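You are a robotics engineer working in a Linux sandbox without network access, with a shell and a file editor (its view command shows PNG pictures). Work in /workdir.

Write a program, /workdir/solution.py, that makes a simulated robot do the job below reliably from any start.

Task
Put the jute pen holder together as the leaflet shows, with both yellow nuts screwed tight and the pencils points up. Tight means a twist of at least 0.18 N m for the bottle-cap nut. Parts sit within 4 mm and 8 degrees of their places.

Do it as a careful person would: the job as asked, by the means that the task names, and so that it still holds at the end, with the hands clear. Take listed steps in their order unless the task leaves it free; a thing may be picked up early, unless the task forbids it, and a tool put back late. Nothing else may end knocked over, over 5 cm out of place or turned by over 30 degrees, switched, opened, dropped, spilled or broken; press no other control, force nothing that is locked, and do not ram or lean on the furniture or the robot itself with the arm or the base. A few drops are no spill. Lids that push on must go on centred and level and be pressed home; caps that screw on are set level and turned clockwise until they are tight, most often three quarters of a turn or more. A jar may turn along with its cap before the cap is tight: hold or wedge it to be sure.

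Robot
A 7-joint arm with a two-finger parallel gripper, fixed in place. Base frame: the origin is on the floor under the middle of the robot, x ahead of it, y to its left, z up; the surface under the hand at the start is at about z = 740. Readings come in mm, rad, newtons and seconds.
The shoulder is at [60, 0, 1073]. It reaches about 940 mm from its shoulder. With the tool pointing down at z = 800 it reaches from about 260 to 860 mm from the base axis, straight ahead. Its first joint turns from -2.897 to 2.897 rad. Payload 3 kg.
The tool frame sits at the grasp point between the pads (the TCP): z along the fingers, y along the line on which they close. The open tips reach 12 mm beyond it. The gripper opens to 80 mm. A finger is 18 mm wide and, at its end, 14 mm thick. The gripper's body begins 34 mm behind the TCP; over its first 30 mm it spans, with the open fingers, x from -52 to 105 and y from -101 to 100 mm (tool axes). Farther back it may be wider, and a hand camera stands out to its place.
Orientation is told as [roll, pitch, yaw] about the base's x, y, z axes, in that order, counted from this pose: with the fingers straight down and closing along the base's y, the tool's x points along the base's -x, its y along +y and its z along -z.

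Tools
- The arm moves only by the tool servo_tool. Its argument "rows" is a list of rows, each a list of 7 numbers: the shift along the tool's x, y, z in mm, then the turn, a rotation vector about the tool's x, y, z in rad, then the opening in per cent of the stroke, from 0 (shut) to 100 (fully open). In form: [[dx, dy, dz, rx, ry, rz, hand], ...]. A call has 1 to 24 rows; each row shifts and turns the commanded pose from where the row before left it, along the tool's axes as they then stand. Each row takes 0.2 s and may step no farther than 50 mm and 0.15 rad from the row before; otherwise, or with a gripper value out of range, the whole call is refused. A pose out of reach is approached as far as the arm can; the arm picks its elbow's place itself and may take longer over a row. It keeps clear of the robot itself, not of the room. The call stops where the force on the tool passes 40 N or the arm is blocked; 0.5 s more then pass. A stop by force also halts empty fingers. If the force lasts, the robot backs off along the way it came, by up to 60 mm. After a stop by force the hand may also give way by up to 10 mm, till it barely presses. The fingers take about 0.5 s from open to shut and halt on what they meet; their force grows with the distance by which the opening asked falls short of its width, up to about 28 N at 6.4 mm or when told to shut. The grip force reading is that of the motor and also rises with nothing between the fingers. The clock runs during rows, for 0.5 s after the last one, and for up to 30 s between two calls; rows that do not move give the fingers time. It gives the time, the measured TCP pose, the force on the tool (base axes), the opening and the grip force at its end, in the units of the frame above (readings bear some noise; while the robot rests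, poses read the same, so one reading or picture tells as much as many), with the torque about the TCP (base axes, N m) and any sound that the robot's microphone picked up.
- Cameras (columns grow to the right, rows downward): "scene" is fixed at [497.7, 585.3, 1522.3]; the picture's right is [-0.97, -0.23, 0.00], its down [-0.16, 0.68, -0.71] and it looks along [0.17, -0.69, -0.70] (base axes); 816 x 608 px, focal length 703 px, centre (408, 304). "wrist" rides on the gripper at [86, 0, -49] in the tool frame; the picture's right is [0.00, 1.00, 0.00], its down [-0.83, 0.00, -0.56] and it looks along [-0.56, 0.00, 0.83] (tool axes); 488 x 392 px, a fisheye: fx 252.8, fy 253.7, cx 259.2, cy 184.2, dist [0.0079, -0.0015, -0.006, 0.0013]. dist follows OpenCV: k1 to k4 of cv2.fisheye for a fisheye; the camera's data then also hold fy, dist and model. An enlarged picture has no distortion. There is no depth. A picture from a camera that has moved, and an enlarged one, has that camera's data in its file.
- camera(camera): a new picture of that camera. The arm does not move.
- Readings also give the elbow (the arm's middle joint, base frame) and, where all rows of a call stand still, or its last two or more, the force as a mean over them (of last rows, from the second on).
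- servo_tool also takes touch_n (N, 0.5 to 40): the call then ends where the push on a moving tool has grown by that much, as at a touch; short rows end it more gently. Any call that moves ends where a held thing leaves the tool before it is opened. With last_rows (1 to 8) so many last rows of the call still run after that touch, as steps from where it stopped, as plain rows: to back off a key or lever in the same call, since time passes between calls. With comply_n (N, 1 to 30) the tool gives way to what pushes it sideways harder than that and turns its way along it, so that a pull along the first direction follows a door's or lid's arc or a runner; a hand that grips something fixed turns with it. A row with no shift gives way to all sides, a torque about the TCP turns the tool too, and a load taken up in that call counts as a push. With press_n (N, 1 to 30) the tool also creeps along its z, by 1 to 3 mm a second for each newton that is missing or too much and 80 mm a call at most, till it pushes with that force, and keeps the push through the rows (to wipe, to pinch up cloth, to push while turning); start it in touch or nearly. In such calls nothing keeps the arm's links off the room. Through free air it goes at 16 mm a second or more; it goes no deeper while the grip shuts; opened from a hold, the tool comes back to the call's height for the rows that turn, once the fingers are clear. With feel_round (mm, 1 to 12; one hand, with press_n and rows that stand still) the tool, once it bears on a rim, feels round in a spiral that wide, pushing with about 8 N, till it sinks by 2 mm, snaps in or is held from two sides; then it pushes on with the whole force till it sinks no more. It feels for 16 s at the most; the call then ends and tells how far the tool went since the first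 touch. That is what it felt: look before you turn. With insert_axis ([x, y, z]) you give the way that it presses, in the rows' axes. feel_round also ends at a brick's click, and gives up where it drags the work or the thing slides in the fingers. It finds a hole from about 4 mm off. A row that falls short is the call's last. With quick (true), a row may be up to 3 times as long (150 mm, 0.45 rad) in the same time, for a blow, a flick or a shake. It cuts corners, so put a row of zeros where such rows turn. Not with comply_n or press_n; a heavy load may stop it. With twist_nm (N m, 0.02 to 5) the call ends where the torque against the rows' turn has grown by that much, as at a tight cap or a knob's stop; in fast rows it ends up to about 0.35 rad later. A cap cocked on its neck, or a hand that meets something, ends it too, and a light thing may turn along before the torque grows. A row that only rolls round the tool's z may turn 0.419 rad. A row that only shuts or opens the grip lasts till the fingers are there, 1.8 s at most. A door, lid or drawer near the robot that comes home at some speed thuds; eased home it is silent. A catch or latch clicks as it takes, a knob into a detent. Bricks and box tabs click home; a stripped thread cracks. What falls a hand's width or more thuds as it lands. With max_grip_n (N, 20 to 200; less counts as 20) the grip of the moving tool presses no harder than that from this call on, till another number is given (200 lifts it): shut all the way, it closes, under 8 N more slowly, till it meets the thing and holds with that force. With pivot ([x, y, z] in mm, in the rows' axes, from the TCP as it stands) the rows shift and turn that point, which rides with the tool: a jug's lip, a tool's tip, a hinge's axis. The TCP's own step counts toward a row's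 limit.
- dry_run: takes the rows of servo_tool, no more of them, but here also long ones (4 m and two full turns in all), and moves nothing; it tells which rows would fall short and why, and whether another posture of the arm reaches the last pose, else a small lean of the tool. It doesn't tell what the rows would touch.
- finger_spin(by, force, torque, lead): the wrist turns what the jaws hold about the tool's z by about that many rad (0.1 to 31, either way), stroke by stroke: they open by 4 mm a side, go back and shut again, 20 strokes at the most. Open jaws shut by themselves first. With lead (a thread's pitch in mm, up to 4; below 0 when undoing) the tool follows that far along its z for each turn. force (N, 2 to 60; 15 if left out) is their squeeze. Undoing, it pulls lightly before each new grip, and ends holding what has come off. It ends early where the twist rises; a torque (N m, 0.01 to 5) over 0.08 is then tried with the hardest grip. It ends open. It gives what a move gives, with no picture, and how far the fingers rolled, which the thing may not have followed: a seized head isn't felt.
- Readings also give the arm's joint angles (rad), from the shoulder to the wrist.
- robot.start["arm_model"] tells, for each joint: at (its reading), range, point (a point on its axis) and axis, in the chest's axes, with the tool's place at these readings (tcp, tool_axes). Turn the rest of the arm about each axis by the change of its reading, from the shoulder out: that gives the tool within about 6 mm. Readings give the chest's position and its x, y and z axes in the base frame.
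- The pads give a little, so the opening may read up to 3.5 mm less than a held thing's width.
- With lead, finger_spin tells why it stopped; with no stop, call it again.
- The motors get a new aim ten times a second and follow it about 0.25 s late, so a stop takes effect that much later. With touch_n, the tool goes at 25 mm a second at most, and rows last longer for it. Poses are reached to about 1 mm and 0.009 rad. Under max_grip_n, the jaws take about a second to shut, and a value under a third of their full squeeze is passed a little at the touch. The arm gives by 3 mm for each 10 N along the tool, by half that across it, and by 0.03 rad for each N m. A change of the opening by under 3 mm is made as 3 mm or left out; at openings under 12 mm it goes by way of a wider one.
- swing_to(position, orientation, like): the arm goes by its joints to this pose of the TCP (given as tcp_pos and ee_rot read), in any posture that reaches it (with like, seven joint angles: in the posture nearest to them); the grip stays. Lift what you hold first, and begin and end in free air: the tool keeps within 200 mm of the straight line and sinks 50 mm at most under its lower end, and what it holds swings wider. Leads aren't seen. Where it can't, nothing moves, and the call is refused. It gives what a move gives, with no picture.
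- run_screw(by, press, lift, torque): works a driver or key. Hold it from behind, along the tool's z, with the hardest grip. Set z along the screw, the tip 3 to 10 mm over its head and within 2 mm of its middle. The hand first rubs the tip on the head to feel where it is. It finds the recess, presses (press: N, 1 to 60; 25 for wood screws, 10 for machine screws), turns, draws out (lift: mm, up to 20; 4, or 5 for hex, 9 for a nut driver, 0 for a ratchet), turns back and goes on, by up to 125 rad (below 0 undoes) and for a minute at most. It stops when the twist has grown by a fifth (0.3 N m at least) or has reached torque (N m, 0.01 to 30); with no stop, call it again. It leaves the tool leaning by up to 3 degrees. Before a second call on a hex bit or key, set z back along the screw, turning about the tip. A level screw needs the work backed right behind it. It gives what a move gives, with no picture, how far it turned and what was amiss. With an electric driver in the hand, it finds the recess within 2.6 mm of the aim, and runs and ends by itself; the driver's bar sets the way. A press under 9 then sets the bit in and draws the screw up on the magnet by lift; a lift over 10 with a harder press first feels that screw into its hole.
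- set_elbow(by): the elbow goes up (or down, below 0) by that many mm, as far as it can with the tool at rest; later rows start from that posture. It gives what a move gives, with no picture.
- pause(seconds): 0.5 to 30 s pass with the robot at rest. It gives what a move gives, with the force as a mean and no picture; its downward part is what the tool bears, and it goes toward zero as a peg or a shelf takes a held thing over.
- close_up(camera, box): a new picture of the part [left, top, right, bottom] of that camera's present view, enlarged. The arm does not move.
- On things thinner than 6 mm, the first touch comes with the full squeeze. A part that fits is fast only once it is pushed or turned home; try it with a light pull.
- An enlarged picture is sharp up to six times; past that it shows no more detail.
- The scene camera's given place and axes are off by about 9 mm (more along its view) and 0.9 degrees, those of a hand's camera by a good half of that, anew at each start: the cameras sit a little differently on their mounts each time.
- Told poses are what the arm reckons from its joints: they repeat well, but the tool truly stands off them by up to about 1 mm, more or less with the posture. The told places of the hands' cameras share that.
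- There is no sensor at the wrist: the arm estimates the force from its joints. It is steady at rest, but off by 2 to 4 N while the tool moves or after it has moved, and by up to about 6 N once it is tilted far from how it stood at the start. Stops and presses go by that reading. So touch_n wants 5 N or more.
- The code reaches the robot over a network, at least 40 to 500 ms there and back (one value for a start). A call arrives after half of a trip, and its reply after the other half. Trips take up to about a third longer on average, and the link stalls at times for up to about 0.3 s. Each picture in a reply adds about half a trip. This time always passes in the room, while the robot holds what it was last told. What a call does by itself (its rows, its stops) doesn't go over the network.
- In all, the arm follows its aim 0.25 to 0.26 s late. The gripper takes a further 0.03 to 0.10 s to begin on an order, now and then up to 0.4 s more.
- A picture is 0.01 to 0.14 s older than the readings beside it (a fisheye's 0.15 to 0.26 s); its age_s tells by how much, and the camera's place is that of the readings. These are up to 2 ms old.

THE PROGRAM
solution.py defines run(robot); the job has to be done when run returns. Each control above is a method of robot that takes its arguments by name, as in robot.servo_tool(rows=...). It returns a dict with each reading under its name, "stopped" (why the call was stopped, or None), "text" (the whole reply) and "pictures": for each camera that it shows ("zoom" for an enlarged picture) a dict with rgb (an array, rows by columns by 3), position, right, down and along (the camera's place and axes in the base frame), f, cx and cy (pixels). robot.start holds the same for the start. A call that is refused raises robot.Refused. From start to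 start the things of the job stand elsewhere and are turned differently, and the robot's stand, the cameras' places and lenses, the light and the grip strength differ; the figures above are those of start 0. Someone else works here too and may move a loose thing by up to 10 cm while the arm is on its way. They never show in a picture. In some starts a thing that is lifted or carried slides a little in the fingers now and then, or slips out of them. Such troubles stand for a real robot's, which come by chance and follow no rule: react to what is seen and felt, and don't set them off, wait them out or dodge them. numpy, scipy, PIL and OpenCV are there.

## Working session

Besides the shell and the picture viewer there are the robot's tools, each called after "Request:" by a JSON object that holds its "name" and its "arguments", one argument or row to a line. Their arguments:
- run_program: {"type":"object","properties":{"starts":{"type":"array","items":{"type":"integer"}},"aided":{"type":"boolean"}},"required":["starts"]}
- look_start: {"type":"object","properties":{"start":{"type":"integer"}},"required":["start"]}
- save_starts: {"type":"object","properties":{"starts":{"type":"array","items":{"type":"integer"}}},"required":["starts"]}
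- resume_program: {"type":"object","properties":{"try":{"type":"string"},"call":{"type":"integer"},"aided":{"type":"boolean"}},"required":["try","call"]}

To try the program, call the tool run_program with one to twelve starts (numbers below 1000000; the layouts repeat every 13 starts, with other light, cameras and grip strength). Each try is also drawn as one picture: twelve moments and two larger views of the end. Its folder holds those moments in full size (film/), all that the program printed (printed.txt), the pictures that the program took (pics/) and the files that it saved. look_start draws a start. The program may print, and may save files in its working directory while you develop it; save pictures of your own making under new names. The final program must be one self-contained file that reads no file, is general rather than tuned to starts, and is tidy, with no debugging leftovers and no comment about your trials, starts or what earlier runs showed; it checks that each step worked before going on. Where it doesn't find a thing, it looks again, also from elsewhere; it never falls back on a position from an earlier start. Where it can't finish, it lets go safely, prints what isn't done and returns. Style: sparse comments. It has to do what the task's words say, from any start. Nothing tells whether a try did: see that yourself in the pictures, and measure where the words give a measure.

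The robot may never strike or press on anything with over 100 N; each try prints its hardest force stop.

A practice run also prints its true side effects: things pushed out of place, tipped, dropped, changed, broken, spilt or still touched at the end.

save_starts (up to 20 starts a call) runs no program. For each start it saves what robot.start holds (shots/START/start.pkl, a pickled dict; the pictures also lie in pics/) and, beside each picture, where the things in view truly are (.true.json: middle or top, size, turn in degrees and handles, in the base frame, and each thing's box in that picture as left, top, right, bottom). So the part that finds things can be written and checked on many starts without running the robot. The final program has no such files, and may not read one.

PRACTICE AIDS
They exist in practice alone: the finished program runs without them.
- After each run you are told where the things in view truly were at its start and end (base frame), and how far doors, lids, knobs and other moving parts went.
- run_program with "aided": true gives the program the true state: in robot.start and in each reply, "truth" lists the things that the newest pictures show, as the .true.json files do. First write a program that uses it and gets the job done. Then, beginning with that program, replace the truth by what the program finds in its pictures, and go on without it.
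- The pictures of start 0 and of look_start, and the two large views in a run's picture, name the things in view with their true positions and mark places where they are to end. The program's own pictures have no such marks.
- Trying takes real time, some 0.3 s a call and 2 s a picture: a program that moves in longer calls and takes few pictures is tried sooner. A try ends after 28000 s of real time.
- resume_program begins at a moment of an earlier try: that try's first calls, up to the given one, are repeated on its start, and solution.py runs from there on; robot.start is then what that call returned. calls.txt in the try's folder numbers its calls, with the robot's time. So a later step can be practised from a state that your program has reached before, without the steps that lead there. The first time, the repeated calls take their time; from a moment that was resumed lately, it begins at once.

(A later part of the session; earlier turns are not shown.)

Request:
{"name": "run_program", "arguments": {
  "starts": [135,136,137,138,139,140,141,142,143,144,145,146],
  "aided": true
}}

```text
start 135: the program ran to its end; ended at 1348 s after 820 calls; force stops 0; side effects: none; picture: runs/051_start135/film.png
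truly, at the start (base frame, mm): marble pen holder base middle [603.0, -232.0, 773.0], turned -136.0 degrees; tall twine-wound can middle [848.0, -15.0, 798.0], turned -98.0 degrees; short twine-wound can middle [656.0, 87.0, 775.0], turned -57.0 degrees; white cotton reel middle [949.0, -65.0, 757.0], turned -70.0 degrees; white cotton reel middle [612.0, -93.0, 757.0], turned 159.0 degrees; plywood yoke middle [737.0, -311.0, 758.0], turned -135.0 degrees; red bangle middle [277.0, -283.0, 746.0], turned -78.0 degrees; green bangle middle [418.0, -378.0, 746.0], turned -87.0 degrees; green bangle middle [411.0, -197.0, 746.0], turned 157.0 degrees; red bangle middle [636.0, -410.0, 746.0], turned 23.0 degrees; orange divider middle [857.0, -141.0, 772.0], turned -135.0 degrees; blue divider middle [888.0, -172.0, 772.0], turned -135.0 degrees; red colouring pencil middle [565.0, -449.0, 758.0], turned 135.0 degrees; yellow colouring pencil middle [589.0, -473.0, 758.0], turned -45.0 degrees; blue colouring pencil middle [538.0, -422.0, 758.0], turned -45.0 degrees; bottle-cap nut middle [704.0, 13.0, 747.0], turned -31.0 degrees
truly, at the end (base frame, mm): marble pen holder base middle [604.0, -231.0, 773.0], turned -136.0 degrees; tall twine-wound can middle [638.0, -219.0, 816.0], turned -124.0 degrees; short twine-wound can middle [591.0, -266.0, 793.0], turned -93.0 degrees; white cotton reel middle [541.0, -315.0, 775.0], turned -44.0 degrees; white cotton reel middle [690.0, -169.0, 775.0], turned 155.0 degrees; plywood yoke middle [615.0, -243.0, 794.0], turned -135.0 degrees; red bangle middle [591.0, -266.0, 815.0], turned -123.0 degrees; green bangle middle [592.0, -267.0, 803.0], turned -122.0 degrees; green bangle middle [637.0, -219.0, 815.0],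 turned 161.0 degrees; red bangle middle [637.0, -218.0, 803.0], turned 117.0 degrees; orange divider middle [590.0, -267.0, 816.0], turned 44.0 degrees; blue divider middle [590.0, -267.0, 816.0], turned -46.0 degrees; red colouring pencil middle [605.0, -172.0, 828.0], turned -13.0 degrees; yellow colouring pencil middle [571.0, -201.0, 829.0], turned 12.0 degrees; blue colouring pencil middle [544.0, -231.0, 829.0], turned 13.0 degrees; bottle-cap nut middle [690.0, -169.0, 804.0], turned -118.0 degrees
Trying to fit the reel: the reel slipped out.
Trying to fit the orange divider: the orange divider slipped out.
Trying to fit the orange divider: the orange divider slipped out.
Trying to fit the orange divider: the orange divider slipped out.
Trying to fit the orange divider: the orange divider slipped out.
calls 820 clock 1347.9 left 0 setbacks 5

start 136: the program ran to its end; ended at 1203 s after 673 calls; force stops 0; side effects: none; picture: runs/051_start136/film.png
truly, at the start (base frame, mm): marble pen holder base middle [517.0, 451.0, 773.0], turned -83.0 degrees; tall twine-wound can middle [303.0, 542.0, 798.0], turned 152.0 degrees; short twine-wound can middle [318.0, 667.0, 775.0], turned -55.0 degrees; white cotton reel middle [548.0, 632.0, 757.0], turned -8.0 degrees; white cotton reel middle [515.0, 710.0, 757.0], turned -127.0 degrees; plywood yoke middle [637.0, 457.0, 758.0], turned -88.0 degrees; red bangle middle [295.0, 455.0, 746.0], turned -94.0 degrees; green bangle middle [318.0, 342.0, 746.0], turned 82.0 degrees; green bangle middle [491.0, 187.0, 746.0], turned 69.0 degrees; red bangle middle [830.0, 216.0, 746.0], turned -9.0 degrees; orange divider middle [591.0, 660.0, 772.0], turned -88.0 degrees; blue divider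 middle [635.0, 662.0, 772.0], turned -88.0 degrees; red colouring pencil middle [622.0, 237.0, 758.0], turned -178.0 degrees; yellow colouring pencil middle [656.0, 238.0, 758.0], turned 2.0 degrees; blue colouring pencil middle [584.0, 235.0, 758.0], turned 2.0 degrees; bottle-cap nut middle [383.0, 531.0, 747.0], turned 92.0 degrees
truly, at the end (base frame, mm): marble pen holder base middle [516.0, 452.0, 773.0], turned -84.0 degrees; tall twine-wound can middle [529.0, 488.0, 816.0], turned 130.0 degrees; short twine-wound can middle [535.0, 421.0, 793.0], turned -77.0 degrees; white cotton reel middle [520.0, 559.0, 775.0], turned 170.0 degrees; plywood yoke middle [532.0, 454.0, 794.0], turned -84.0 degrees; red bangle middle [529.0, 487.0, 803.0], turned -107.0 degrees; green bangle middle [528.0, 487.0, 815.0], turned 78.0 degrees; green bangle middle [536.0, 420.0, 803.0], turned -24.0 degrees; red bangle middle [536.0, 420.0, 815.0], turned 57.0 degrees; orange divider middle [535.0, 420.0, 816.0], turned -84.0 degrees; blue divider middle [535.0, 420.0, 816.0], turned 6.0 degrees; red colouring pencil middle [471.0, 489.0, 828.0], turned 9.0 degrees; yellow colouring pencil middle [474.0, 448.0, 828.0], turned 83.0 degrees; blue colouring pencil middle [480.0, 406.0, 828.0], turned 82.0 degrees; bottle-cap nut middle [521.0, 558.0, 804.0], turned 109.0 degrees; bottle-cap nut middle [543.0, 349.0, 804.0], turned -178.0 degrees
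Trying to fit the reel: the reel slipped out.
calls 673 clock 1203.1 left 0 setbacks 1

start 137: the program ran to its end; ended at 1155 s after 669 calls; force stops 0; side effects: none; picture: runs/051_start137/film.png
truly, at the start (base frame, mm): marble pen holder base middle [531.0, 382.0, 773.0], turned -106.0 degrees; tall twine-wound can middle [620.0, 639.0, 798.0], turned -77.0 degrees; short twine-wound can middle [499.0, 581.0, 775.0], turned -118.0 degrees; white cotton reel middle [349.0, 494.0, 757.0], turned 67.0 degrees; white cotton reel middle [706.0, 609.0, 757.0], turned -147.0 degrees; plywood yoke middle [682.0, 325.0, 758.0], turned -94.0 degrees; red bangle middle [673.0, 217.0, 746.0], turned -72.0 degrees; green bangle middle [731.0, 22.0, 746.0], turned -91.0 degrees; green bangle middle [314.0, 57.0, 746.0], turned 83.0 degrees; red bangle middle [488.0, 158.0, 746.0], turned 93.0 degrees; orange divider middle [659.0, 532.0, 772.0], turned -94.0 degrees; blue divider middle [703.0, 529.0, 772.0], turned -94.0 degrees; red colouring pencil middle [644.0, 108.0, 758.0], turned 176.0 degrees; yellow colouring pencil middle [678.0, 105.0, 758.0], turned -4.0 degrees; blue colouring pencil middle [606.0, 110.0, 758.0], turned -4.0 degrees; bottle-cap nut middle [377.0, 386.0, 747.0], turned 40.0 degrees
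truly, at the end (base frame, mm): marble pen holder base middle [530.0, 383.0, 773.0], turned -106.0 degrees; tall twine-wound can middle [555.0, 409.0, 816.0], turned -40.0 degrees; short twine-wound can middle [537.0, 347.0, 793.0], turned -136.0 degrees; white cotton reel middle [575.0, 479.0, 775.0], turned 42.0 degrees; plywood yoke middle [546.0, 378.0, 794.0], turned -106.0 degrees; red bangle middle [554.0, 410.0, 803.0], turned 32.0 degrees; green bangle middle [555.0, 408.0, 815.0], turned -57.0 degrees; green bangle middle [537.0, 348.0, 803.0], turned 7.0 degrees; red bangle middle [538.0, 349.0, 815.0], turned 6.0 degrees; orange divider middle [537.0, 347.0, 816.0], turned -106.0 degrees; blue divider middle [536.0, 347.0, 816.0], turned -16.0 degrees; red colouring pencil middle [503.0, 434.0, 828.0], turned -3.0 degrees; yellow colouring pencil middle [490.0, 395.0, 828.0], turned 95.0 degrees; blue colouring pencil middle [479.0, 355.0, 829.0], turned 77.0 degrees; bottle-cap nut middle [575.0, 479.0, 804.0], turned 3.0 degrees; pen holder leaflet middle [874.0, 301.0, 873.0], turned -105.0 degrees
calls 669 clock 1154.4 left 0 setbacks 0

start 138: the program ran to its end; ended at 1158 s after 689 calls; force stops 0; side effects: none; picture: runs/051_start138/film.png
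truly, at the start (base frame, mm): marble pen holder base middle [591.0, 185.0, 773.0], turned -88.0 degrees; tall twine-wound can middle [344.0, 453.0, 798.0], turned -23.0 degrees; short twine-wound can middle [596.0, 483.0, 775.0], turned -33.0 degrees; white cotton reel middle [702.0, 475.0, 757.0], turned -173.0 degrees; white cotton reel middle [415.0, 22.0, 757.0], turned -138.0 degrees; plywood yoke middle [708.0, 182.0, 758.0], turned -83.0 degrees; red bangle middle [527.0, -107.0, 746.0], turned -113.0 degrees; green bangle middle [513.0, -234.0, 746.0], turned -117.0 degrees; green bangle middle [419.0, 93.0, 746.0], turned -73.0 degrees; red bangle middle [624.0, -115.0, 746.0], turned 89.0 degrees; orange divider middle [647.0, 381.0, 772.0], turned -83.0 degrees; blue divider middle [690.0, 387.0, 772.0], turned -83.0 degrees; red colouring pencil middle [711.0, -38.0, 758.0], turned -173.0 degrees; yellow colouring pencil middle [745.0, -34.0, 758.0], turned 7.0 degrees; blue colouring pencil middle [673.0, -43.0, 758.0], turned 7.0 degrees; bottle-cap nut middle [404.0, 349.0, 747.0], turned -31.0 degrees
truly, at the end (base frame, mm): marble pen holder base middle [590.0, 185.0, 773.0], turned -88.0 degrees; tall twine-wound can middle [605.0, 219.0, 816.0], turned 40.0 degrees; short twine-wound can middle [607.0, 153.0, 793.0], turned -31.0 degrees; white cotton reel middle [602.0, 291.0, 775.0], turned 8.0 degrees; white cotton reel middle [609.0, 80.0, 775.0], turned 176.0 degrees; plywood yoke middle [605.0, 185.0, 794.0], turned -88.0 degrees; red bangle middle [604.0, 219.0, 803.0], turned -81.0 degrees; green bangle middle [608.0, 153.0, 803.0], turned -131.0 degrees; green bangle middle [605.0, 219.0, 815.0], turned -61.0 degrees; red bangle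 middle [609.0, 153.0, 815.0], turned 71.0 degrees; orange divider middle [608.0, 153.0, 816.0], turned -88.0 degrees; blue divider middle [608.0, 152.0, 816.0], turned 2.0 degrees; red colouring pencil middle [551.0, 229.0, 829.0], turned 29.0 degrees; yellow colouring pencil middle [549.0, 184.0, 828.0], turned 61.0 degrees; blue colouring pencil middle [549.0, 142.0, 829.0], turned 52.0 degrees; bottle-cap nut middle [609.0, 81.0, 804.0], turned -94.0 degrees
Trying to fit the nut: the nut slipped out.
calls 689 clock 1157.7 left 0 setbacks 1

start 139: the program ran to its end; ended at 1021 s after 638 calls; force stops 0; side effects: none; picture: runs/051_start139/film.png
truly, at the start (base frame, mm): marble pen holder base middle [589.0, 275.0, 773.0], turned -83.0 degrees; tall twine-wound can middle [663.0, 498.0, 798.0], turned -116.0 degrees; short twine-wound can middle [444.0, 515.0, 775.0], turned -165.0 degrees; white cotton reel middle [590.0, 526.0, 757.0], turned -92.0 degrees; white cotton reel middle [827.0, 419.0, 757.0], turned 110.0 degrees; plywood yoke middle [772.0, 256.0, 758.0], turned -94.0 degrees; red bangle middle [422.0, 341.0, 746.0], turned -152.0 degrees; green bangle middle [404.0, 53.0, 746.0], turned -60.0 degrees; green bangle middle [617.0, 80.0, 746.0], turned 131.0 degrees; red bangle middle [493.0, -85.0, 746.0], turned -1.0 degrees; orange divider middle [749.0, 463.0, 772.0], turned -94.0 degrees; blue divider middle [793.0, 460.0, 772.0], turned -94.0 degrees; red colouring pencil middle [732.0, 39.0, 758.0], turned 176.0 degrees; yellow colouring pencil middle [766.0, 36.0, 758.0], turned -4.0 degrees; blue colouring pencil middle [695.0, 41.0, 758.0], turned -4.0 degrees; bottle-cap nut middle [482.0, 60.0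, 747.0], turned -14.0 degrees
truly, at the end (base frame, mm): marble pen holder base middle [589.0, 275.0, 773.0], turned -83.0 degrees; tall twine-wound can middle [601.0, 309.0, 816.0], turned -131.0 degrees; short twine-wound can middle [609.0, 244.0, 793.0], turned 170.0 degrees; white cotton reel middle [592.0, 381.0, 775.0], turned 175.0 degrees; white cotton reel middle [616.0, 173.0, 775.0], turned 13.0 degrees; plywood yoke middle [604.0, 277.0, 794.0], turned -83.0 degrees; red bangle middle [599.0, 310.0, 803.0], turned -169.0 degrees; green bangle middle [610.0, 244.0, 803.0], turned -114.0 degrees; green bangle middle [601.0, 310.0, 815.0], turned 118.0 degrees; red bangle middle [610.0, 244.0, 815.0], turned -34.0 degrees; orange divider middle [610.0, 244.0, 816.0], turned -84.0 degrees; blue divider middle [610.0, 244.0, 816.0], turned 6.0 degrees; red colouring pencil middle [543.0, 313.0, 828.0], turned 28.0 degrees; yellow colouring pencil middle [548.0, 271.0, 828.0], turned 64.0 degrees; blue colouring pencil middle [553.0, 228.0, 828.0], turned 59.0 degrees; bottle-cap nut middle [617.0, 173.0, 804.0], turned -36.0 degrees
calls 638 clock 1021.0 left 0 setbacks 0

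start 140: the program ran to its end; ended at 1217 s after 676 calls; force stops 0; side effects: none; picture: runs/051_start140/film.png
truly, at the start (base frame, mm): marble pen holder base middle [713.0, 172.0, 773.0], turned -94.0 degrees; tall twine-wound can middle [779.0, 463.0, 798.0], turned -134.0 degrees; short twine-wound can middle [672.0, 370.0, 775.0], turned -139.0 degrees; white cotton reel middle [712.0, 465.0, 757.0], turned 104.0 degrees; white cotton reel middle [490.0, 102.0, 757.0], turned 65.0 degrees; plywood yoke middle [843.0, 174.0, 758.0], turned -90.0 degrees; red bangle middle [531.0, 211.0, 746.0], turned 150.0 degrees; green bangle middle [643.0, -58.0, 746.0], turned 71.0 degrees; green bangle middle [579.0, 96.0, 746.0], turned -2.0 degrees; red bangle middle [500.0, -89.0, 746.0], turned 122.0 degrees; orange divider middle [805.0, 379.0, 772.0], turned -90.0 degrees; blue divider middle [849.0, 379.0, 772.0], turned -90.0 degrees; red colouring pencil middle [820.0, -46.0, 758.0], turned -180.0 degrees; yellow colouring pencil middle [854.0, -45.0, 758.0], turned 0.0 degrees; blue colouring pencil middle [782.0, -46.0, 758.0], turned 0.0 degrees; bottle-cap nut middle [522.0, 457.0, 747.0], turned -154.0 degrees
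truly, at the end (base frame, mm): marble pen holder base middle [712.0, 174.0, 773.0], turned -94.0 degrees; tall twine-wound can middle [731.0, 206.0, 816.0], turned -107.0 degrees; short twine-wound can middle [726.0, 139.0, 793.0], turned -152.0 degrees; white cotton reel middle [736.0, 277.0, 775.0], turned 20.0 degrees; white cotton reel middle [720.0, 68.0, 775.0], turned 9.0 degrees; plywood yoke middle [728.0, 172.0, 794.0], turned -94.0 degrees; red bangle middle [730.0, 205.0, 803.0], turned 146.0 degrees; green bangle middle [727.0, 140.0, 803.0], turned 28.0 degrees; green bangle middle [730.0, 205.0, 815.0], turned 4.0 degrees; red bangle middle [727.0, 139.0, 815.0], turned 79.0 degrees; orange divider middle [727.0, 139.0, 816.0], turned -92.0 degrees; blue divider middle [727.0, 139.0, 816.0], turned -1.0 degrees; red colouring pencil middle [674.0, 218.0, 828.0], turned 19.0 degrees; yellow colouring pencil middle [671.0, 176.0, 828.0], turned 49.0 degrees; blue colouring pencil middle [669.0, 135.0, 829.0], turned 59.0 degrees; bottle-cap nut middle [735.0, 277.0, 804.0], turned 21.0 degrees
calls 676 clock 1216.5 left 0 setbacks 0

start 141: the program ran to its end; ended at 1204 s after 639 calls; force stops 0; side effects: none; picture: runs/051_start141/film.png
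truly, at the start (base frame, mm): marble pen holder base middle [566.0, 252.0, 773.0], turned -97.0 degrees; tall twine-wound can middle [400.0, 438.0, 798.0], turned -172.0 degrees; short twine-wound can middle [432.0, 538.0, 775.0], turned 77.0 degrees; white cotton reel middle [580.0, 511.0, 757.0], turned -33.0 degrees; white cotton reel middle [484.0, 396.0, 757.0], turned 178.0 degrees; plywood yoke middle [680.0, 243.0, 758.0], turned -95.0 degrees; red bangle middle [348.0, 220.0, 746.0], turned 129.0 degrees; green bangle middle [375.0, 71.0, 746.0], turned 172.0 degrees; green bangle middle [769.0, 17.0, 746.0], turned -63.0 degrees; red bangle middle [483.0, 56.0, 746.0], turned 164.0 degrees; orange divider middle [661.0, 451.0, 772.0], turned -95.0 degrees; blue divider middle [705.0, 447.0, 772.0], turned -95.0 degrees; red colouring pencil middle [637.0, 27.0, 758.0], turned 175.0 degrees; yellow colouring pencil middle [671.0, 24.0, 758.0], turned -5.0 degrees; blue colouring pencil middle [600.0, 30.0, 758.0], turned -5.0 degrees; bottle-cap nut middle [565.0, 426.0, 747.0], turned -174.0 degrees
truly, at the end (base frame, mm): marble pen holder base middle [564.0, 252.0, 773.0], turned -97.0 degrees; tall twine-wound can middle [585.0, 283.0, 816.0], turned 172.0 degrees; short twine-wound can middle [576.0, 219.0, 793.0], turned 61.0 degrees; white cotton reel middle [567.0, 146.0, 775.0], turned 90.0 degrees; plywood yoke middle [580.0, 251.0, 794.0], turned -97.0 degrees; red bangle middle [583.0, 282.0, 803.0], turned 122.0 degrees; green bangle middle [586.0, 282.0, 815.0], turned -165.0 degrees; green bangle middle [575.0, 218.0, 803.0], turned -61.0 degrees; red bangle middle [575.0, 219.0, 815.0], turned 97.0 degrees; orange divider middle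 [576.0, 218.0, 816.0], turned -97.0 degrees; blue divider middle [576.0, 218.0, 816.0], turned -7.0 degrees; red colouring pencil middle [529.0, 299.0, 828.0], turned -10.0 degrees; yellow colouring pencil middle [524.0, 258.0, 828.0], turned 64.0 degrees; blue colouring pencil middle [520.0, 217.0, 829.0], turned 62.0 degrees; bottle-cap nut middle [592.0, 355.0, 804.0], turned 152.0 degrees; bottle-cap nut middle [568.0, 146.0, 804.0], turned 82.0 degrees
calls 639 clock 1204.0 left 0 setbacks 0

start 142: the program ran to its end; ended at 1174 s after 680 calls; force stops 0; side effects: none; picture: runs/051_start142/film.png
truly, at the start (base frame, mm): marble pen holder base middle [534.0, 326.0, 773.0], turned -84.0 degrees; tall twine-wound can middle [434.0, 558.0, 798.0], turned -88.0 degrees; short twine-wound can middle [532.0, 551.0, 775.0], turned -34.0 degrees; white cotton reel middle [301.0, 450.0, 757.0], turned -87.0 degrees; white cotton reel middle [316.0, 539.0, 757.0], turned 3.0 degrees; plywood yoke middle [678.0, 336.0, 758.0], turned -87.0 degrees; red bangle middle [464.0, 84.0, 746.0], turned -85.0 degrees; green bangle middle [360.0, 182.0, 746.0], turned 138.0 degrees; green bangle middle [323.0, 71.0, 746.0], turned 148.0 degrees; red bangle middle [554.0, 128.0, 746.0], turned -120.0 degrees; orange divider middle [629.0, 539.0, 772.0], turned -87.0 degrees; blue divider middle [673.0, 541.0, 772.0], turned -87.0 degrees; red colouring pencil middle [667.0, 116.0, 758.0], turned -177.0 degrees; yellow colouring pencil middle [701.0, 118.0, 758.0], turned 3.0 degrees; blue colouring pencil middle [629.0, 114.0, 758.0], turned 3.0 degrees; bottle-cap nut middle [665.0, 643.0, 747.0], turned -3.0 degrees
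truly, at the end (base frame, mm): marble pen holder base middle [534.0, 327.0, 773.0], turned -84.0 degrees; tall twine-wound can middle [545.0, 362.0, 816.0], turned -112.0 degrees; short twine-wound can middle [553.0, 296.0, 793.0], turned -56.0 degrees; white cotton reel middle [560.0, 224.0, 775.0], turned 170.0 degrees; white cotton reel middle [538.0, 434.0, 775.0], turned 3.0 degrees; plywood yoke middle [549.0, 328.0, 794.0], turned -84.0 degrees; red bangle middle [553.0, 297.0, 815.0], turned -139.0 degrees; green bangle middle [544.0, 361.0, 815.0], turned 143.0 degrees; green bangle middle [553.0, 296.0, 803.0], turned 84.0 degrees; red bangle middle [544.0, 363.0, 803.0], turned -114.0 degrees; orange divider middle [553.0, 296.0, 816.0], turned -84.0 degrees; blue divider middle [553.0, 296.0, 816.0], turned 6.0 degrees; red colouring pencil middle [489.0, 364.0, 828.0], turned 55.0 degrees; yellow colouring pencil middle [493.0, 323.0, 828.0], turned 69.0 degrees; blue colouring pencil middle [498.0, 281.0, 828.0], turned 70.0 degrees; bottle-cap nut middle [538.0, 433.0, 804.0], turned 153.0 degrees
Trying to fit the reel: the grip missed.
calls 680 clock 1173.5 left 0 setbacks 1

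start 143: the program ran to its end; ended at 1087 s after 643 calls; force stops 0; side effects: none; picture: runs/051_start143/film.png
truly, at the start (base frame, mm): marble pen holder base middle [678.0, -79.0, 773.0], turned -136.0 degrees; tall twine-wound can middle [807.0, 162.0, 798.0], turned -94.0 degrees; short twine-wound can middle [900.0, 121.0, 775.0], turned -110.0 degrees; white cotton reel middle [697.0, 173.0, 757.0], turned -174.0 degrees; white cotton reel middle [531.0, -177.0, 757.0], turned 7.0 degrees; plywood yoke middle [764.0, -166.0, 758.0], turned -134.0 degrees; red bangle middle [349.0, -275.0, 746.0], turned -34.0 degrees; green bangle middle [675.0, -253.0, 746.0], turned 59.0 degrees; green bangle middle [418.0, -29.0, 746.0], turned 107.0 degrees; red bangle middle [680.0, -404.0, 746.0], turned -27.0 degrees; orange divider middle [879.0, 7.0, 772.0], turned -134.0 degrees; blue divider middle [911.0, -23.0, 772.0], turned -134.0 degrees; red colouring pencil middle [594.0, -307.0, 758.0], turned 136.0 degrees; yellow colouring pencil middle [617.0, -334.0, 758.0], turned -44.0 degrees; blue colouring pencil middle [567.0, -281.0, 758.0], turned -44.0 degrees; bottle-cap nut middle [494.0, 71.0, 747.0], turned -160.0 degrees
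truly, at the end (base frame, mm): marble pen holder base middle [677.0, -79.0, 773.0], turned -136.0 degrees; tall twine-wound can middle [712.0, -68.0, 816.0], turned -110.0 degrees; short twine-wound can middle [665.0, -115.0, 793.0], turned -81.0 degrees; white cotton reel middle [764.0, -17.0, 775.0], turned 169.0 degrees; white cotton reel middle [613.0, -163.0, 775.0], turned -69.0 degrees; plywood yoke middle [688.0, -91.0, 794.0], turned -136.0 degrees; red bangle middle [664.0, -114.0, 815.0], turned -91.0 degrees; green bangle middle [712.0, -70.0, 815.0], turned 164.0 degrees; green bangle middle [664.0, -114.0, 803.0], turned 10.0 degrees; red bangle middle [712.0, -68.0, 803.0], turned -3.0 degrees; orange divider middle [665.0, -115.0, 816.0], turned -137.0 degrees; blue divider middle [664.0, -115.0, 816.0], turned -45.0 degrees; red colouring pencil middle [678.0, -20.0, 828.0], turned -37.0 degrees; yellow colouring pencil middle [649.0, -50.0, 828.0], turned 29.0 degrees; blue colouring pencil middle [618.0, -79.0, 828.0], turned 29.0 degrees; bottle-cap nut middle [612.0, -163.0, 804.0], turned 146.0 degrees
calls 643 clock 1087.0 left 0 setbacks 0

start 144: the program ran to its end; ended at 1259 s after 640 calls; force stops 0; side effects: none; picture: runs/051_start144/film.png
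truly, at the start (base frame, mm): marble pen holder base middle [281.0, -543.0, 773.0], turned 176.0 degrees; tall twine-wound can middle [551.0, -402.0, 798.0], turned 43.0 degrees; short twine-wound can middle [478.0, -555.0, 775.0], turned -91.0 degrees; white cotton reel middle [353.0, -367.0, 757.0], turned 56.0 degrees; white cotton reel middle [553.0, -591.0, 757.0], turned 168.0 degrees; plywood yoke middle [278.0, -686.0, 758.0], turned 178.0 degrees; red bangle middle [113.0, -444.0, 746.0], turned -2.0 degrees; green bangle middle [68.0, -548.0, 746.0], turned 11.0 degrees; green bangle middle [-15.0, -701.0, 746.0], turned -96.0 degrees; red bangle middle [129.0, -315.0, 746.0], turned 60.0 degrees; orange divider middle [485.0, -658.0, 772.0], turned 178.0 degrees; blue divider middle [483.0, -702.0, 772.0], turned 178.0 degrees; red colouring pencil middle [60.0, -653.0, 758.0], turned 88.0 degrees; yellow colouring pencil middle [59.0, -688.0, 758.0], turned -92.0 degrees; blue colouring pencil middle [62.0, -616.0, 758.0], turned -92.0 degrees; bottle-cap nut middle [264.0, -408.0, 747.0], turned 65.0 degrees
truly, at the end (base frame, mm): marble pen holder base middle [282.0, -544.0, 773.0], turned 175.0 degrees; tall twine-wound can middle [314.0, -562.0, 816.0], turned 17.0 degrees; short twine-wound can middle [248.0, -558.0, 793.0], turned -115.0 degrees; white cotton reel middle [177.0, -551.0, 775.0], turned -40.0 degrees; white cotton reel middle [386.0, -568.0, 775.0], turned 104.0 degrees; plywood yoke middle [281.0, -560.0, 794.0], turned 175.0 degrees; red bangle middle [248.0, -559.0, 815.0], turned -65.0 degrees; green bangle middle [313.0, -562.0, 815.0], turned 7.0 degrees; green bangle middle [248.0, -558.0, 803.0], turned -89.0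 degrees; red bangle middle [314.0, -562.0, 803.0], turned 75.0 degrees; orange divider middle [247.0, -558.0, 816.0], turned 176.0 degrees; blue divider middle [247.0, -558.0, 816.0], turned -94.0 degrees; red colouring pencil middle [327.0, -506.0, 828.0], turned -66.0 degrees; yellow colouring pencil middle [285.0, -503.0, 828.0], turned -32.0 degrees; blue colouring pencil middle [244.0, -500.0, 829.0], turned -32.0 degrees; bottle-cap nut middle [176.0, -551.0, 804.0], turned -50.0 degrees
calls 640 clock 1258.5 left 0 setbacks 0

start 145: the program ran to its end; ended at 605 s after 314 calls; force stops 0; side effects: none; picture: runs/051_start145/film.png
truly, at the start (base frame, mm): marble pen holder base middle [613.0, 289.0, 773.0], turned -101.0 degrees; tall twine-wound can middle [613.0, 502.0, 798.0], turned -72.0 degrees; short twine-wound can middle [371.0, 407.0, 775.0], turned 125.0 degrees; white cotton reel middle [591.0, 583.0, 757.0], turned -76.0 degrees; white cotton reel middle [758.0, 528.0, 757.0], turned 46.0 degrees; plywood yoke middle [729.0, 244.0, 758.0], turned -95.0 degrees; red bangle middle [524.0, -23.0, 746.0], turned -152.0 degrees; green bangle middle [406.0, -7.0, 746.0], turned -159.0 degrees; green bangle middle [404.0, 96.0, 746.0], turned 97.0 degrees; red bangle middle [535.0, 76.0, 746.0], turned 17.0 degrees; orange divider middle [711.0, 452.0, 772.0], turned -95.0 degrees; blue divider middle [755.0, 448.0, 772.0], turned -95.0 degrees; red colouring pencil middle [685.0, 28.0, 758.0], turned 175.0 degrees; yellow colouring pencil middle [720.0, 25.0, 758.0], turned -5.0 degrees; blue colouring pencil middle [648.0, 31.0, 758.0], turned -5.0 degrees; bottle-cap nut middle [479.0, 210.0, 747.0], turned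 -11.0 degrees
truly, at the end (base frame, mm): marble pen holder base middle [613.0, 289.0, 773.0], turned -101.0 degrees; tall twine-wound can middle [635.0, 319.0, 816.0], turned -84.0 degrees; short twine-wound can middle [621.0, 254.0, 793.0], turned 105.0 degrees; white cotton reel middle [648.0, 389.0, 775.0], turned 173.0 degrees; white cotton reel middle [803.0, 515.0, 754.0], turned 143.0 degrees; plywood yoke middle [729.0, 244.0, 758.0], turned -95.0 degrees; red bangle middle [524.0, -23.0, 746.0], turned -152.0 degrees; green bangle middle [406.0, -7.0, 746.0], turned -159.0 degrees; green bangle middle [404.0, 96.0, 746.0], turned 97.0 degrees; red bangle middle [535.0, 76.0, 746.0], turned 17.0 degrees; orange divider middle [711.0, 452.0, 772.0], turned -95.0 degrees; blue divider middle [755.0, 448.0, 772.0], turned -95.0 degrees; red colouring pencil middle [685.0, 28.0, 758.0], turned 175.0 degrees; yellow colouring pencil middle [720.0, 25.0, 758.0], turned -5.0 degrees; blue colouring pencil middle [648.0, 31.0, 758.0], turned -5.0 degrees; bottle-cap nut middle [479.0, 210.0, 747.0], turned -11.0 degrees
Trying to fit the reel: the reel slipped out.
Trying to fit the reel: the reel cannot be gripped where it is.
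Trying to fit the reel: the reel cannot be gripped where it is.
Trying to fit the reel: the reel cannot be gripped where it is.
Trying to fit the reel: the reel cannot be gripped where it is.
Trying to fit the reel: the reel cannot be gripped where it is.
Trying to fit the reel: the reel cannot be gripped where it is.
Trying to fit the reel: the reel cannot be gripped where it is.
Trying to fit the reel: the reel cannot be gripped where it is.
Trying to fit the reel: the reel cannot be gripped where it is.
calls 314 clock 604.6 left 19 setbacks 10

start 146: the program ran to its end; ended at 1064 s after 665 calls; force stops 0; side effects: none; picture: runs/051_start146/film.png
truly, at the start (base frame, mm): marble pen holder base middle [508.0, 405.0, 773.0], turned -88.0 degrees; tall twine-wound can middle [293.0, 559.0, 798.0], turned -110.0 degrees; short twine-wound can middle [367.0, 645.0, 775.0], turned -180.0 degrees; white cotton reel middle [336.0, 451.0, 757.0], turned 21.0 degrees; white cotton reel middle [377.0, 229.0, 757.0], turned -142.0 degrees; plywood yoke middle [662.0, 361.0, 758.0], turned -90.0 degrees; red bangle middle [325.0, 367.0, 746.0], turned 68.0 degrees; green bangle middle [311.0, 167.0, 746.0], turned 179.0 degrees; green bangle middle [449.0, 170.0, 746.0], turned 99.0 degrees; red bangle middle [781.0, 153.0, 746.0], turned 171.0 degrees; orange divider middle [626.0, 567.0, 772.0], turned -90.0 degrees; blue divider middle [670.0, 566.0, 772.0], turned -90.0 degrees; red colouring pencil middle [636.0, 142.0, 758.0], turned 180.0 degrees; yellow colouring pencil middle [670.0, 142.0, 758.0], turned 0.0 degrees; blue colouring pencil middle [598.0, 142.0, 758.0], turned 0.0 degrees; bottle-cap nut middle [472.0, 706.0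, 747.0], turned -72.0 degrees
truly, at the end (base frame, mm): marble pen holder base middle [507.0, 406.0, 773.0], turned -88.0 degrees; tall twine-wound can middle [522.0, 440.0, 816.0], turned -139.0 degrees; short twine-wound can middle [523.0, 375.0, 793.0], turned 141.0 degrees; white cotton reel middle [519.0, 511.0, 775.0], turned 12.0 degrees; white cotton reel middle [526.0, 302.0, 775.0], turned 140.0 degrees; plywood yoke middle [524.0, 408.0, 794.0], turned -88.0 degrees; red bangle middle [522.0, 440.0, 803.0], turned 58.0 degrees; green bangle middle [521.0, 440.0, 815.0], turned -169.0 degrees; green bangle middle [524.0, 375.0, 803.0], turned 31.0 degrees; red bangle middle [525.0, 375.0, 815.0], turned -137.0 degrees; orange divider middle [523.0, 375.0, 816.0], turned -88.0 degrees; blue divider middle [523.0, 375.0, 816.0], turned 2.0 degrees; red colouring pencil middle [465.0, 447.0, 828.0], turned 4.0 degrees; yellow colouring pencil middle [466.0, 405.0, 828.0], turned 77.0 degrees; blue colouring pencil middle [468.0, 363.0, 828.0], turned 79.0 degrees; bottle-cap nut middle [520.0, 512.0, 804.0], turned 169.0 degrees
calls 665 clock 1064.2 left 0 setbacks 0
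```

```bash
cd /workdir; python an.py 051_start145 | cut -c1-420 | sed -n 4,22p; python an.py 051_start135 | grep -E "orange" | cut -c1-520; python an.py 051_start142 | grep -E "reel" | cut -c1-300
```

```text
  84 tall can       c0.0+0.1 t-0 rm12.0 sl 60: 99 <stopped: stopped in row 2: the held thing left the tool; the commanded> |put c0.0 rm12.0 l0: 96 b86 98 b91 95 > low18.1 94 True
 111 reel           c0.3+0.1 t18 rm12.0 sl 63: 95 |put c2.5 rm7.8 l0: 76 b61 79 b71(e1.7) 75 > low18.4 90 True
 137 reel           STOPOVER c3.6+8.6 t40 rm4.3 sl 6: 90 <stopped: stopped in row 4: the held thing left the tool; the commanded> <!!! SETBACK the reel slipped out>
 150 reel           <SEARCH reel [754.49 542.   818.56]> 95(e1.8) <CONFIRM True reel [802.4 515.8 752.5] tilt 90 TRUTH [([648.0, 389.0, 775.0], 173.0, 0), ([803.0, 515.0, 754.0], 143.0, 90)]> False
 163 reel          
 166 tall can       91 True
 167 reel          
 168 short can      81 True
 169 reel           <planning rough=True False 1.2s> <planning rough=True False 1.2s> <blockers []> <!!! SETBACK the reel cannot be gripped where it is>
 169 reel           <SEARCH reel [802.43 515.8  752.48]> 95(e1.7) <CONFIRM True reel [802.5 515.6 752.5] tilt 90 TRUTH [([648.0, 389.0, 775.0], 173.0, 0), ([803.0, 515.0, 754.0], 143.0, 90)]> False
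 179 reel          
 182 short can      84 True
 183 reel          
 184 tall can       90(e1.6) True
 185 reel           <planning rough=True False 1.2s> <planning rough=True False 1.2s> <blockers []> <!!! SETBACK the reel cannot be gripped where it is>
 185 reel           <SEARCH reel [802.49 515.56 752.53]> 97(e1.9) <CONFIRM True reel [802.3 515.6 752.4] tilt 90 TRUTH [([648.0, 389.0, 775.0], 173.0, 0), ([803.0, 515.0, 754.0], 143.0, 90)]> False
 195 reel          
 198 tall can       90 True
 199 reel          
 525 orange divider c0.6+1.3 t10 rm12.0 sl 20: 92 |put c0.3 rm3.4 l0: <stopped: stopped in row 5: the held thing left the tool; the commanded> <SOUND heard: thud> <!!! SETBACK the orange divider slipped out>
 539 orange divider <SEARCH orange divider [ 856.09 -140.57  927.73]> 91 <CONFIRM True orange divider [ 841.4 -234.   742. ] tilt 90 TRUTH [([841.0, -234.0, 742.0], 109.0, 90)]> False
 553 orange divider <planning rough=True True 0.5s> STOPOVER c7.8+1.3 t-85 rm9.6 sl 18: 93 92 |put c12.4 rm12.0 l0: <stopped: the held thing left the tool; the commanded pose is now the m> <SOUND heard: thud> <!!! SETBACK the orange divider slipped out>
 567 orange divider <SEARCH orange divider [621.78  -6.61 842.4 ]> 79 <CONFIRM True orange divider [620.2   0.7 742.3] tilt 90 TRUTH [([620.0, 1.0, 742.0], -180.0, 90)]> False
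 581 orange divider STOPOVER c7.4+3.1 t-66 rm2.3 sl 221: 76 51 |put c0.5 rm12.0 l0: <stopped: the held thing left the tool; the commanded pose is now the m> <!!! SETBACK the orange divider slipped out>
 597 orange divider <SEARCH orange divider [639.98  14.05 815.63]> 82 <CONFIRM True orange divider [641.1  18.1 742.2] tilt 90 TRUTH [([641.0, 18.0, 742.0], 161.0, 90)]> False
 611 orange divider STOPOVER c7.4+0.3 t-66 rm12.0 sl 235: 88 70 |put c0.6 rm12.0 l0: <stopped: the held thing left the tool; the commanded pose is now the m> <!!! SETBACK the orange divider slipped out>
 627 orange divider <SEARCH orange divider [561.81  27.08 787.6 ]> 78 <CONFIRM True orange divider [563.   16.6 742.1] tilt 90 TRUTH [([563.0, 17.0, 742.0], -163.0, 90)]> False
 642 orange divider STOPOVER c7.4+0.5 t-66 rm12.0 sl 233: 56 73 |put c0.2 rm12.0 l0: 95 low0.0
 663 orange divider c0.5+0.2 t-0 rm12.0 sl 197: 92 |put c0.3 rm4.9 l0: 90 b75 91(e2.4) s97 94(e2.3) > low49.6 97 b93 88 True
 696 orange divider 89
 730 orange divider 79
 732 orange divider 85
 109 reel           c0.1+0.0 t-10 rm12.0 sl 164: 85 <!!! SETBACK the grip missed>
 119 reel          
 121 reel          
 123 reel           c0.1+0.0 t-10 rm12.0 sl 164: 1 <SEARCH reel [315.9  539.96 756.9 ]> 88 <CONFIRM True reel [393.9 477.2 757.4] tilt 0 TRUTH [([301.0, 450.0, 757.0], -87.0, 0), ([394.0, 477.0, 757.0], 6.0, 0)]> False
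 144 reel           c0.1+0.0 t-10 rm12.0 sl 179: 85 |put c2.1 rm8.5 l0: 88 b75 89 b95 86 > low17.9 97 True
 170 reel           c0.1+0.0 t-10 rm12.0 sl 235: 86 |put c2.3 rm10.0 l0: 84 b71 86 b96 86 > low17.8 96 True
```

```bash
cd /workdir && cat src/h_plan.py
```

```text
# ---------------------------------------------------------------- choosing grasps

PAD = 3.0
EYE = np.array([86.0, 0.0, -49.0])
ROUND = np.arange(0, 360, 10) * DEG
TWOFOLD = np.array([0, np.pi])
TILTS = (0, 10, 18, 25, 32, 40, 47, 54, -10, -20, -30, -38, -46, -54)
HAND_POINTS = np.vstack([solid.edges(EZ, 25)[0] for solid in HAND])


class Grasp:
    """The tool's pose in a part's frame, with the pads' middle at a point of it."""

    def __init__(self, point, width, tilt, yaw=0, roll=0, cost=0.0):
        axes = tool_axes(yaw * DEG, tilt * DEG, roll * DEG)
        self.pose = Pose(np.array(point, float) - axes[:, 2] * PAD, axes)
        self.width, self.cost = width, cost + 0.4 * (tilt / 20) ** 2 + 0.1 * abs(roll)


def over(floor, tilt):
    """The lowest height of the pads' middle that keeps the tips off a floor."""
    return floor + 10.6 * np.cos(tilt * DEG) + 8.5 * abs(np.sin(tilt * DEG))


def off_table(height, tilt):
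    """The pads' offset from a thin part that lies on its side, with the tips just bearing on the table."""
    return np.sign(tilt) * (height - over(-3, 90 - abs(tilt)))


def round_grasps(width, heights):
    """Across a round part: by its middle, or a little short of it where the hand leans far."""
    return [Grasp((-np.sign(t) * short, 0, max(h, over(0, t))), width, t, cost=c + 0.6 * short)
            for t in TILTS for h, c in heights for short in ((0, 5) if abs(t) > 28 else (0,))]


def grasps(kind):
    """The ways to hold a part, the turns about its axis that leave it the same, and how it may be rocked."""
    if kind.endswith("can"):
        top = TALL if kind == "tall can" else SHORT
        return round_grasps(50, [(top - 17, 0), (top - 8, 2), (top / 2, 2)]), ROUND, (0, 6, -6)
    if kind == "reel":
        return round_grasps(26, [(20, 0), (26, 2), (32, 5)]), ROUND, (0, 8, -8, 16, -16)
    if kind == "nut":
        from_below = [Grasp((0, 0, NUT - h), 30, t, cost=-12) for t, h in ((130, 13.5), (126, 17), (-144, 15))]
        return round_grasps(30, [(0, 0), (17, 4)]) + from_below, ROUND, (0, 7, -7, 14, -14)
    if kind.endswith("bangle"):
        return round_grasps(60, [(0, 0)]), ROUND, (0,)
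    if kind == "yoke":
        return [Grasp((x, 0, max(z, over(floor, t))), width, t, yaw=180, roll=r, cost=x / 30 + c)
                for x, width in ((44, 68), (52, 68), (79, 32)) for z, floor, c in ((4, -8, 0), (8, -2, 1.5))
                for t in (0, 8, 16, 25, 34) for r in (0, -5, 5, -10, 10) if width * np.tan(abs(r) * DEG) < 7
                ], TWOFOLD, (0,)
    if kind.endswith("divider"):
        holds = [(t, DIVIDER - depth, c) for t in TILTS for depth, c in ((5, 0), (1, 1.5))]
        faces = [Grasp((x, 0, h), 4, t, cost=c + 0.5 + abs(x - 13 * np.sign(-t or 1)) / 13 + 3 * (abs(x) > 13))
                 for x in (0, 13, -13, 19, -19) for t, h, c in holds]
        edges = [Grasp((0, 0, h), 50, t, yaw=90 + skew, cost=c + abs(skew) / 5)
                 for skew in (0, 11, -11) for t, h, c in holds]
        lying = [Grasp((0, off_table(2, t), DIVIDER - 8), 50, t, yaw=90, cost=3) for t in (56, 66, -44, -54, -66)]
        return faces + edges + lying, TWOFOLD, (0,)
    return [Grasp((x, 0, z), 7, t, cost=c + abs(z - 72) / 10 + abs(t - 54) / 40 - 0.4 * (t / 20) ** 2)
            for z in (62, 72, 82) for t in (46, 54, 62, 70, -68, -78)
            for x, c in ((0, 0), (-3 * np.sign(t), 1), (off_table(3.5, t), 6))], np.arange(0, 360, 6) * DEG, (0,)


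def pinches(kind):
    """Where a part can be taken at all: a point, the axis that the pads close on, and the width there."""
    if kind.endswith("can"):
        top = TALL if kind == "tall can" else SHORT
        return [((0, 0, z), "y", 50) for z in (top - 15, top - 5, top / 2, 10)] + [((0, 23, top - 6), "y", 4)]
    if kind == "reel":
        return [((0, 0, z), "y", 26) for z in (17, 30, 5)] + [((0, 0, REEL / 2), "z", REEL)]
    if kind == "nut":
        return [((0, 0, z), "y", 30) for z in (11, 4)] + [((0, 0, NUT / 2), "z", NUT)]
    if kind.endswith("bangle"):
        return [((0, 0, 8), "y", 60), ((0, 28, 7), "y", 4), ((0, 28, BANGLE / 2), "z", BANGLE)]
    if kind == "yoke":
        return [*(((x, 0, 3), "y", 68 if x < 66 else 32) for x in (0, 25, 55, 79, 112)),
                *(((x, y, YOKE / 2), "z", YOKE) for x, y in ((0, 24), (58, 26), (58, -26), (85, 0), (112, 0)))]
    if kind.endswith("divider"):
        return [((0, 0, 48), "x", 50), ((0, 0, 20), "x", 40), ((0, 0, 28), "z", DIVIDER),
                *(((x, 0, z), "y", 4) for x, z in ((0, 50), (18, 50), (13, 28), (13, 7)))]
    return [((0, 0, z), "y", 7) for z in (65, 85, 45, 105, 20)]


def rough_grasps(kind):
    """Ways to get hold of an awkwardly placed part, down to the very corners of the pads."""
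    found = []
    for rank, (point, line, width) in enumerate(pinches(kind)):
        corner = 8 + (width / 12 if kind.endswith(("can", "bangle")) else 0)
        shifts = (0, 0), (0, 6), (7, 6), (-7, 6), (corner, corner), (-corner, corner)
        for side, angle, (x, back) in itertools.product((0, 180), range(-170, 170, 17), shifts):
            turns = {"x": (angle, 90 + side, 0), "y": (angle, side, 0), "z": (0, angle, 90 - side)}[line]
            grasp = Grasp(point, width, *turns)
            grasp.pose = grasp.pose * Pose((x, 0, -back))
            grasp.cost = rank + min(grasp.cost, 4) + 0.03 * (x * x + back * back)
            found += [grasp] * (side == 0 or line == "z" or any(point[:2]))
    return found


def clearance(solids, tool, points):
    x, y, z = tool.coordinates(points)
    close = (np.abs(x - 25) < 95) & (np.abs(y) < 120) & (np.abs(z + 80) < 105)
    near = np.column_stack([x[close], y[close], z[close]])
    return min([12.0] + [solid.distance(near).min() for solid in solids if len(near)])


def way_out(tool):
    """Upwards, in the plane between the pads."""
    return unit(EZ - tool.R[:, 1] * tool.R[2, 1])


def exits(thing, points):
    """The shifts that bring a flat part out from under whatever overhangs it, the shortest first."""
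    own = thing.points()
    top = own[:, 2].max()
    points = points[np.linalg.norm(points - thing.pose.p, axis=1) < 200]
    above, beside = cKDTree(points[points[:, 2] > top + 1, :2]), points[points[:, 2] < top + 1]
    if np.ptp(own[:, 2]) > 16 or thing.kind == "yoke" or above.query(own[:, :2])[0].min() > 3:
        return [np.zeros(3)]
    found = []
    for angle in ROUND:
        for shift in np.outer(range(3, 100, 3), rot(EZ * angle) @ EX):
            if len(beside) and thing.distance(beside - shift).min() < 1.5:
                break
            if above.query((own + shift)[:, :2])[0].min() > 4:
                found.append(shift)
                break
    return sorted(found, key=np.linalg.norm) or [np.zeros(3)]


class Stance:
    """A pose of the tool on a part, how wide the fingers may open there, and what speaks against it."""

    def __init__(self, pose, spin, cost):
        self.pose, self.spin, self.cost = pose, spin, cost
        self.opening = self.room = self.joints = self.step = self.exit = None
        self.lift = self.stroke = 0


class Site:
    """Where a part is to be taken or left."""

    def __init__(self, kin, world, thing, pose, gaps, hover):
        self.kin, self.world, self.thing, self.pose = kin, world, thing, pose
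        self.gaps, self.hover = gaps, hover
        self.hard, self.low, self.tall = world.obstacles(pose.p, thing)
        self.exits = [np.zeros(3)]

    def stances(self, grasp, spins, rocks=(0,), lift=0):
        """Stances within reach, the handiest first."""
        found = []
        rises = self.pose.R[2] @ Rotation.from_rotvec(np.outer(spins, EZ)).as_matrix() @ grasp.pose.R
        downward = (rises[:, 2] < -0.15) & (np.abs(rises[:, 1]) < 0.45 + 0.01 * max(rocks))
        for spin, rock in itertools.product(spins[downward], rocks):
            tool = self.pose.up(lift) * Pose(R=rot(EZ * spin)) * grasp.pose
            middle, axes = tool(EZ * PAD), rot(np.cross(tool.R[:, 1], EZ) * rock * DEG) @ tool.R
            tool = Pose(middle - axes[:, 2] * PAD, axes)
            slack = self.kin.slack(tool)
            if slack > 0:
                heading = np.arctan2(-tool.R[0, 1], tool.R[1, 1])
                cost = 0.25 * abs(wrap(heading - self.kin.azimuth(tool.p))) + 0.25 * abs(rock)
                found.append(Stance(tool, spin, cost + 4 * np.exp(-slack / 15) + 4 * np.exp(-slack / 3)))
        return sorted(found, key=lambda stance: stance.cost)

    def slides(self, tool, width, shift):
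        shares = np.linspace(1, 0, int(np.ceil(np.linalg.norm(shift) / 5)), endpoint=False)
        return all(clearance(HAND + fingers(width), tool.moved(shift * share), self.hard) > 1.5 for share in shares)

    def admits(self, stance, width):
        """Checks a stance against the surroundings and the arm, and adds to its cost."""
        pose, table = stance.pose, self.world.table
        body = pose(HAND_POINTS)[:, 2].min() - table
        tips = pose([(x, y * (width / 2 + 19), 12) for x in (-7, 7) for y in SIDES])
        if body < 2 or tips[:, 2].min() < table - 1.5:
            return False
        body = min(body, clearance(HAND, pose, self.hard))
        if body < 0.5:
            return False
        options = []
        for gap in self.gaps:
            opening = min(width + 2 * gap, 80)
            room = min(clearance(fingers(opening), pose.moved(way_out(pose) * h), self.hard) for h in (0, 9))
            options.append((0.3 * max(0, 3.5 - room) ** 2 + 0.3 * (self.gaps[0] - gap), opening, room))
            if room > 3.5:
                break
        cost, stance.opening, room = min(options)
        stance.room = min(room, body)
        q = stance.joints = self.kin.posture(pose) if room > 0 and self.kin.slack(pose.up(self.hover)) > 0 else None
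        high = None if q is None else self.kin.solve(pose.up(self.hover), q)
        elbow_room = -1 if high is None else min(self.world.arm_room(self.kin.limbs(joints)) for joints in (q, high))
        if elbow_room < 0:
            return False
        cost += 0.1 * max(0, 30 - elbow_room)
        cost += 0.06 * max(0, 9 - body) ** 2 + 3 * (clearance(HAND, pose, self.tall) < 3)
        cost += 6 * (clearance(HAND + fingers(stance.opening), pose, self.low) < 3)
        cost += 2 * self.world.hidden(pose.up(self.hover)(EYE), pose(EZ * PAD), self.thing)
        stance.exit = next((shift for shift in self.exits if self.slides(pose, width, shift)), None)
        cost += 7 * self.world.ill_luck(pose) + 8 * (stance.exit is None)
        stance.cost += cost + max(self.kin.strain(q), self.kin.strain(high))
        return True

    def best(self, stances, width, limit):
        best = None
        for stance in stances:
            if stance.cost >= limit:
                break
            if self.admits(stance, width) and stance.cost < limit:
                best, limit = stance, stance.cost
        return best

    def stroke(self, stances, width):
        """The best clockwise run of stances, told by its first one."""
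        usable = {round(s.spin / DEG / 10) % 36: s for s in stances
                  if self.admits(s, width) and s.room > 2.5 and s.cost < 6}
        best = None
        for first, stance in usable.items():
            run = [stance]
            while len(run) < 15 and (first - len(run)) % 36 in usable:
                run.append(usable[(first - len(run)) % 36])
                if np.abs(run[-1].joints - run[-2].joints).max() > 0.6:
                    break
                cost = np.mean([s.cost for s in run]) + 25 / (len(run) - 1)
                if len(run) > 4 and (not best or cost < best[0]):
                    best = cost, stance, (len(run) - 1) * 10 * DEG
        if best:
            cost, stance, stance.stroke = best
            stance.cost = cost
            return stance


class Target(Site):
    """Where a part is to be left. Where the hand cannot follow it down, it may drop by so much."""

    def __init__(self, kin, world, thing, step):
        super().__init__(kin, world, thing, world.base.pose * step.seat, (4, 3), 60)
        self.step, self.host, self.drop = step, world.mounted(step.host), step.drop
        self.spins = grasps(thing.kind)[1]

    def lifts(self, grasp):
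        if not self.host:
            return range(0, self.drop + 1, 4)
        points = self.host.points()
        for lift in range(0, self.drop + 1, 2):
            tool = self.pose.up(lift) * grasp.pose
            if clearance(HAND, tool, points) > 2.5 and clearance(fingers(grasp.width), tool, points) > 1:
                return [lift]
        return []

    def stance(self, grasp, limit):
        for lift in self.lifts(grasp):
            extra = self.step.cost + lift * (0.12 if self.host else 0.5)
            put = extra < limit and self.best(self.stances(grasp, self.spins, lift=lift), grasp.width, limit - extra)
            if put:
                put.step, put.lift, put.cost = self.step, lift, put.cost + extra
                return put
        return None


def plan_put(targets, grasp, limit=90):
    """The best stance for leaving a part at one of these targets, or None."""
    best = None
    for target in targets:
        best = target.stance(grasp, best.cost - 0.3 if best else limit) or best
    return best


def plan_move(kin, world, thing, targets=(), rough=False):
    """The best grasp for taking a part, to one of the targets if any are given, with its stance, or None."""
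    family, spins, rocks = grasps(thing.kind)
    if rough:
        family, spins, rocks = rough_grasps(thing.kind), spins[::1 + len(spins) // 30], (0, 15, -15, 30, -30)
    here = Site(kin, world, thing, thing.pose, (7, 5, 3), 50)
    here.exits = exits(thing, here.hard)
    own = part(thing.kind, Pose()).points()
    best, limit = None, 40
    for grasp in sorted(family, key=lambda g: g.cost):
        stances = grasp.cost < limit and here.stances(grasp, spins, rocks)
        if stances and clearance(HAND + fingers(grasp.width + 10), grasp.pose, own) >= 2:
            pick = here.best(stances, grasp.width, limit - grasp.cost)
            put = pick and (plan_put(targets, grasp, limit - grasp.cost - pick.cost) if targets else Stance(None, 0, 0))
            if put:
                best, limit = (grasp, pick), grasp.cost + pick.cost + put.cost
    return best


def plan_drag(kin, world, thing):
    """A stance of the shut fingers on top of a part, with the shift that draws it into the open, or None."""
    own = thing.points()
    centre, (spreads, axes) = own.mean(0), np.linalg.eigh(np.cov(own.T))
    site = Site(kin, world, thing, Pose(centre), (0,), 50)
    beside = site.hard[thing.distance(site.hard) < 70]
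    toward, shifts = unit(world.free_spot(thing, kin.shoulder) - centre), []
    for angle in ROUND:
        way = np.outer(range(0, 64, 4), rot(EZ * angle) @ EX)
        rooms = np.array([thing.distance(beside - shift).min(initial=2) for shift in way])
        shifts.append(way[np.minimum.accumulate(rooms) > rooms[0] - 1][-1])
    site.exits = sorted((shift for shift in shifts if np.linalg.norm(shift) > 15),
                        key=lambda shift: -shift @ toward - np.linalg.norm(shift))
    for aim in centre + np.outer((0, -1.5, 1.5), axes[:, 2] * np.sqrt(spreads[2])):
        site.pose, best = Pose(own[np.argmax(own[:, 2] - np.linalg.norm((own - aim)[:, :2], axis=1))]), None
        for grasp in sorted((Grasp((0, 0, over(0, tilt)), 0, tilt) for tilt in TILTS), key=lambda g: g.cost):
            best = site.best(site.stances(grasp, ROUND), 0, best.cost - 1 if best else 40) or best
        if best and best.exit is not None:
            return best
    return None


def plan_strokes(kin, world, nut, seat):
    """The stance that allows the longest turns of a nut in its seat, or None."""
    site = Site(kin, world, nut, seat, (4, 3), 60)
    best, limit = None, 14
    for grasp in sorted(grasps("nut")[0], key=lambda g: g.cost):
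        stance = grasp.cost + 2 < limit and site.stroke(site.stances(grasp, ROUND), grasp.width)
        if stance and grasp.cost + stance.cost < limit:
            best, limit = stance, grasp.cost + stance.cost
    return best
```

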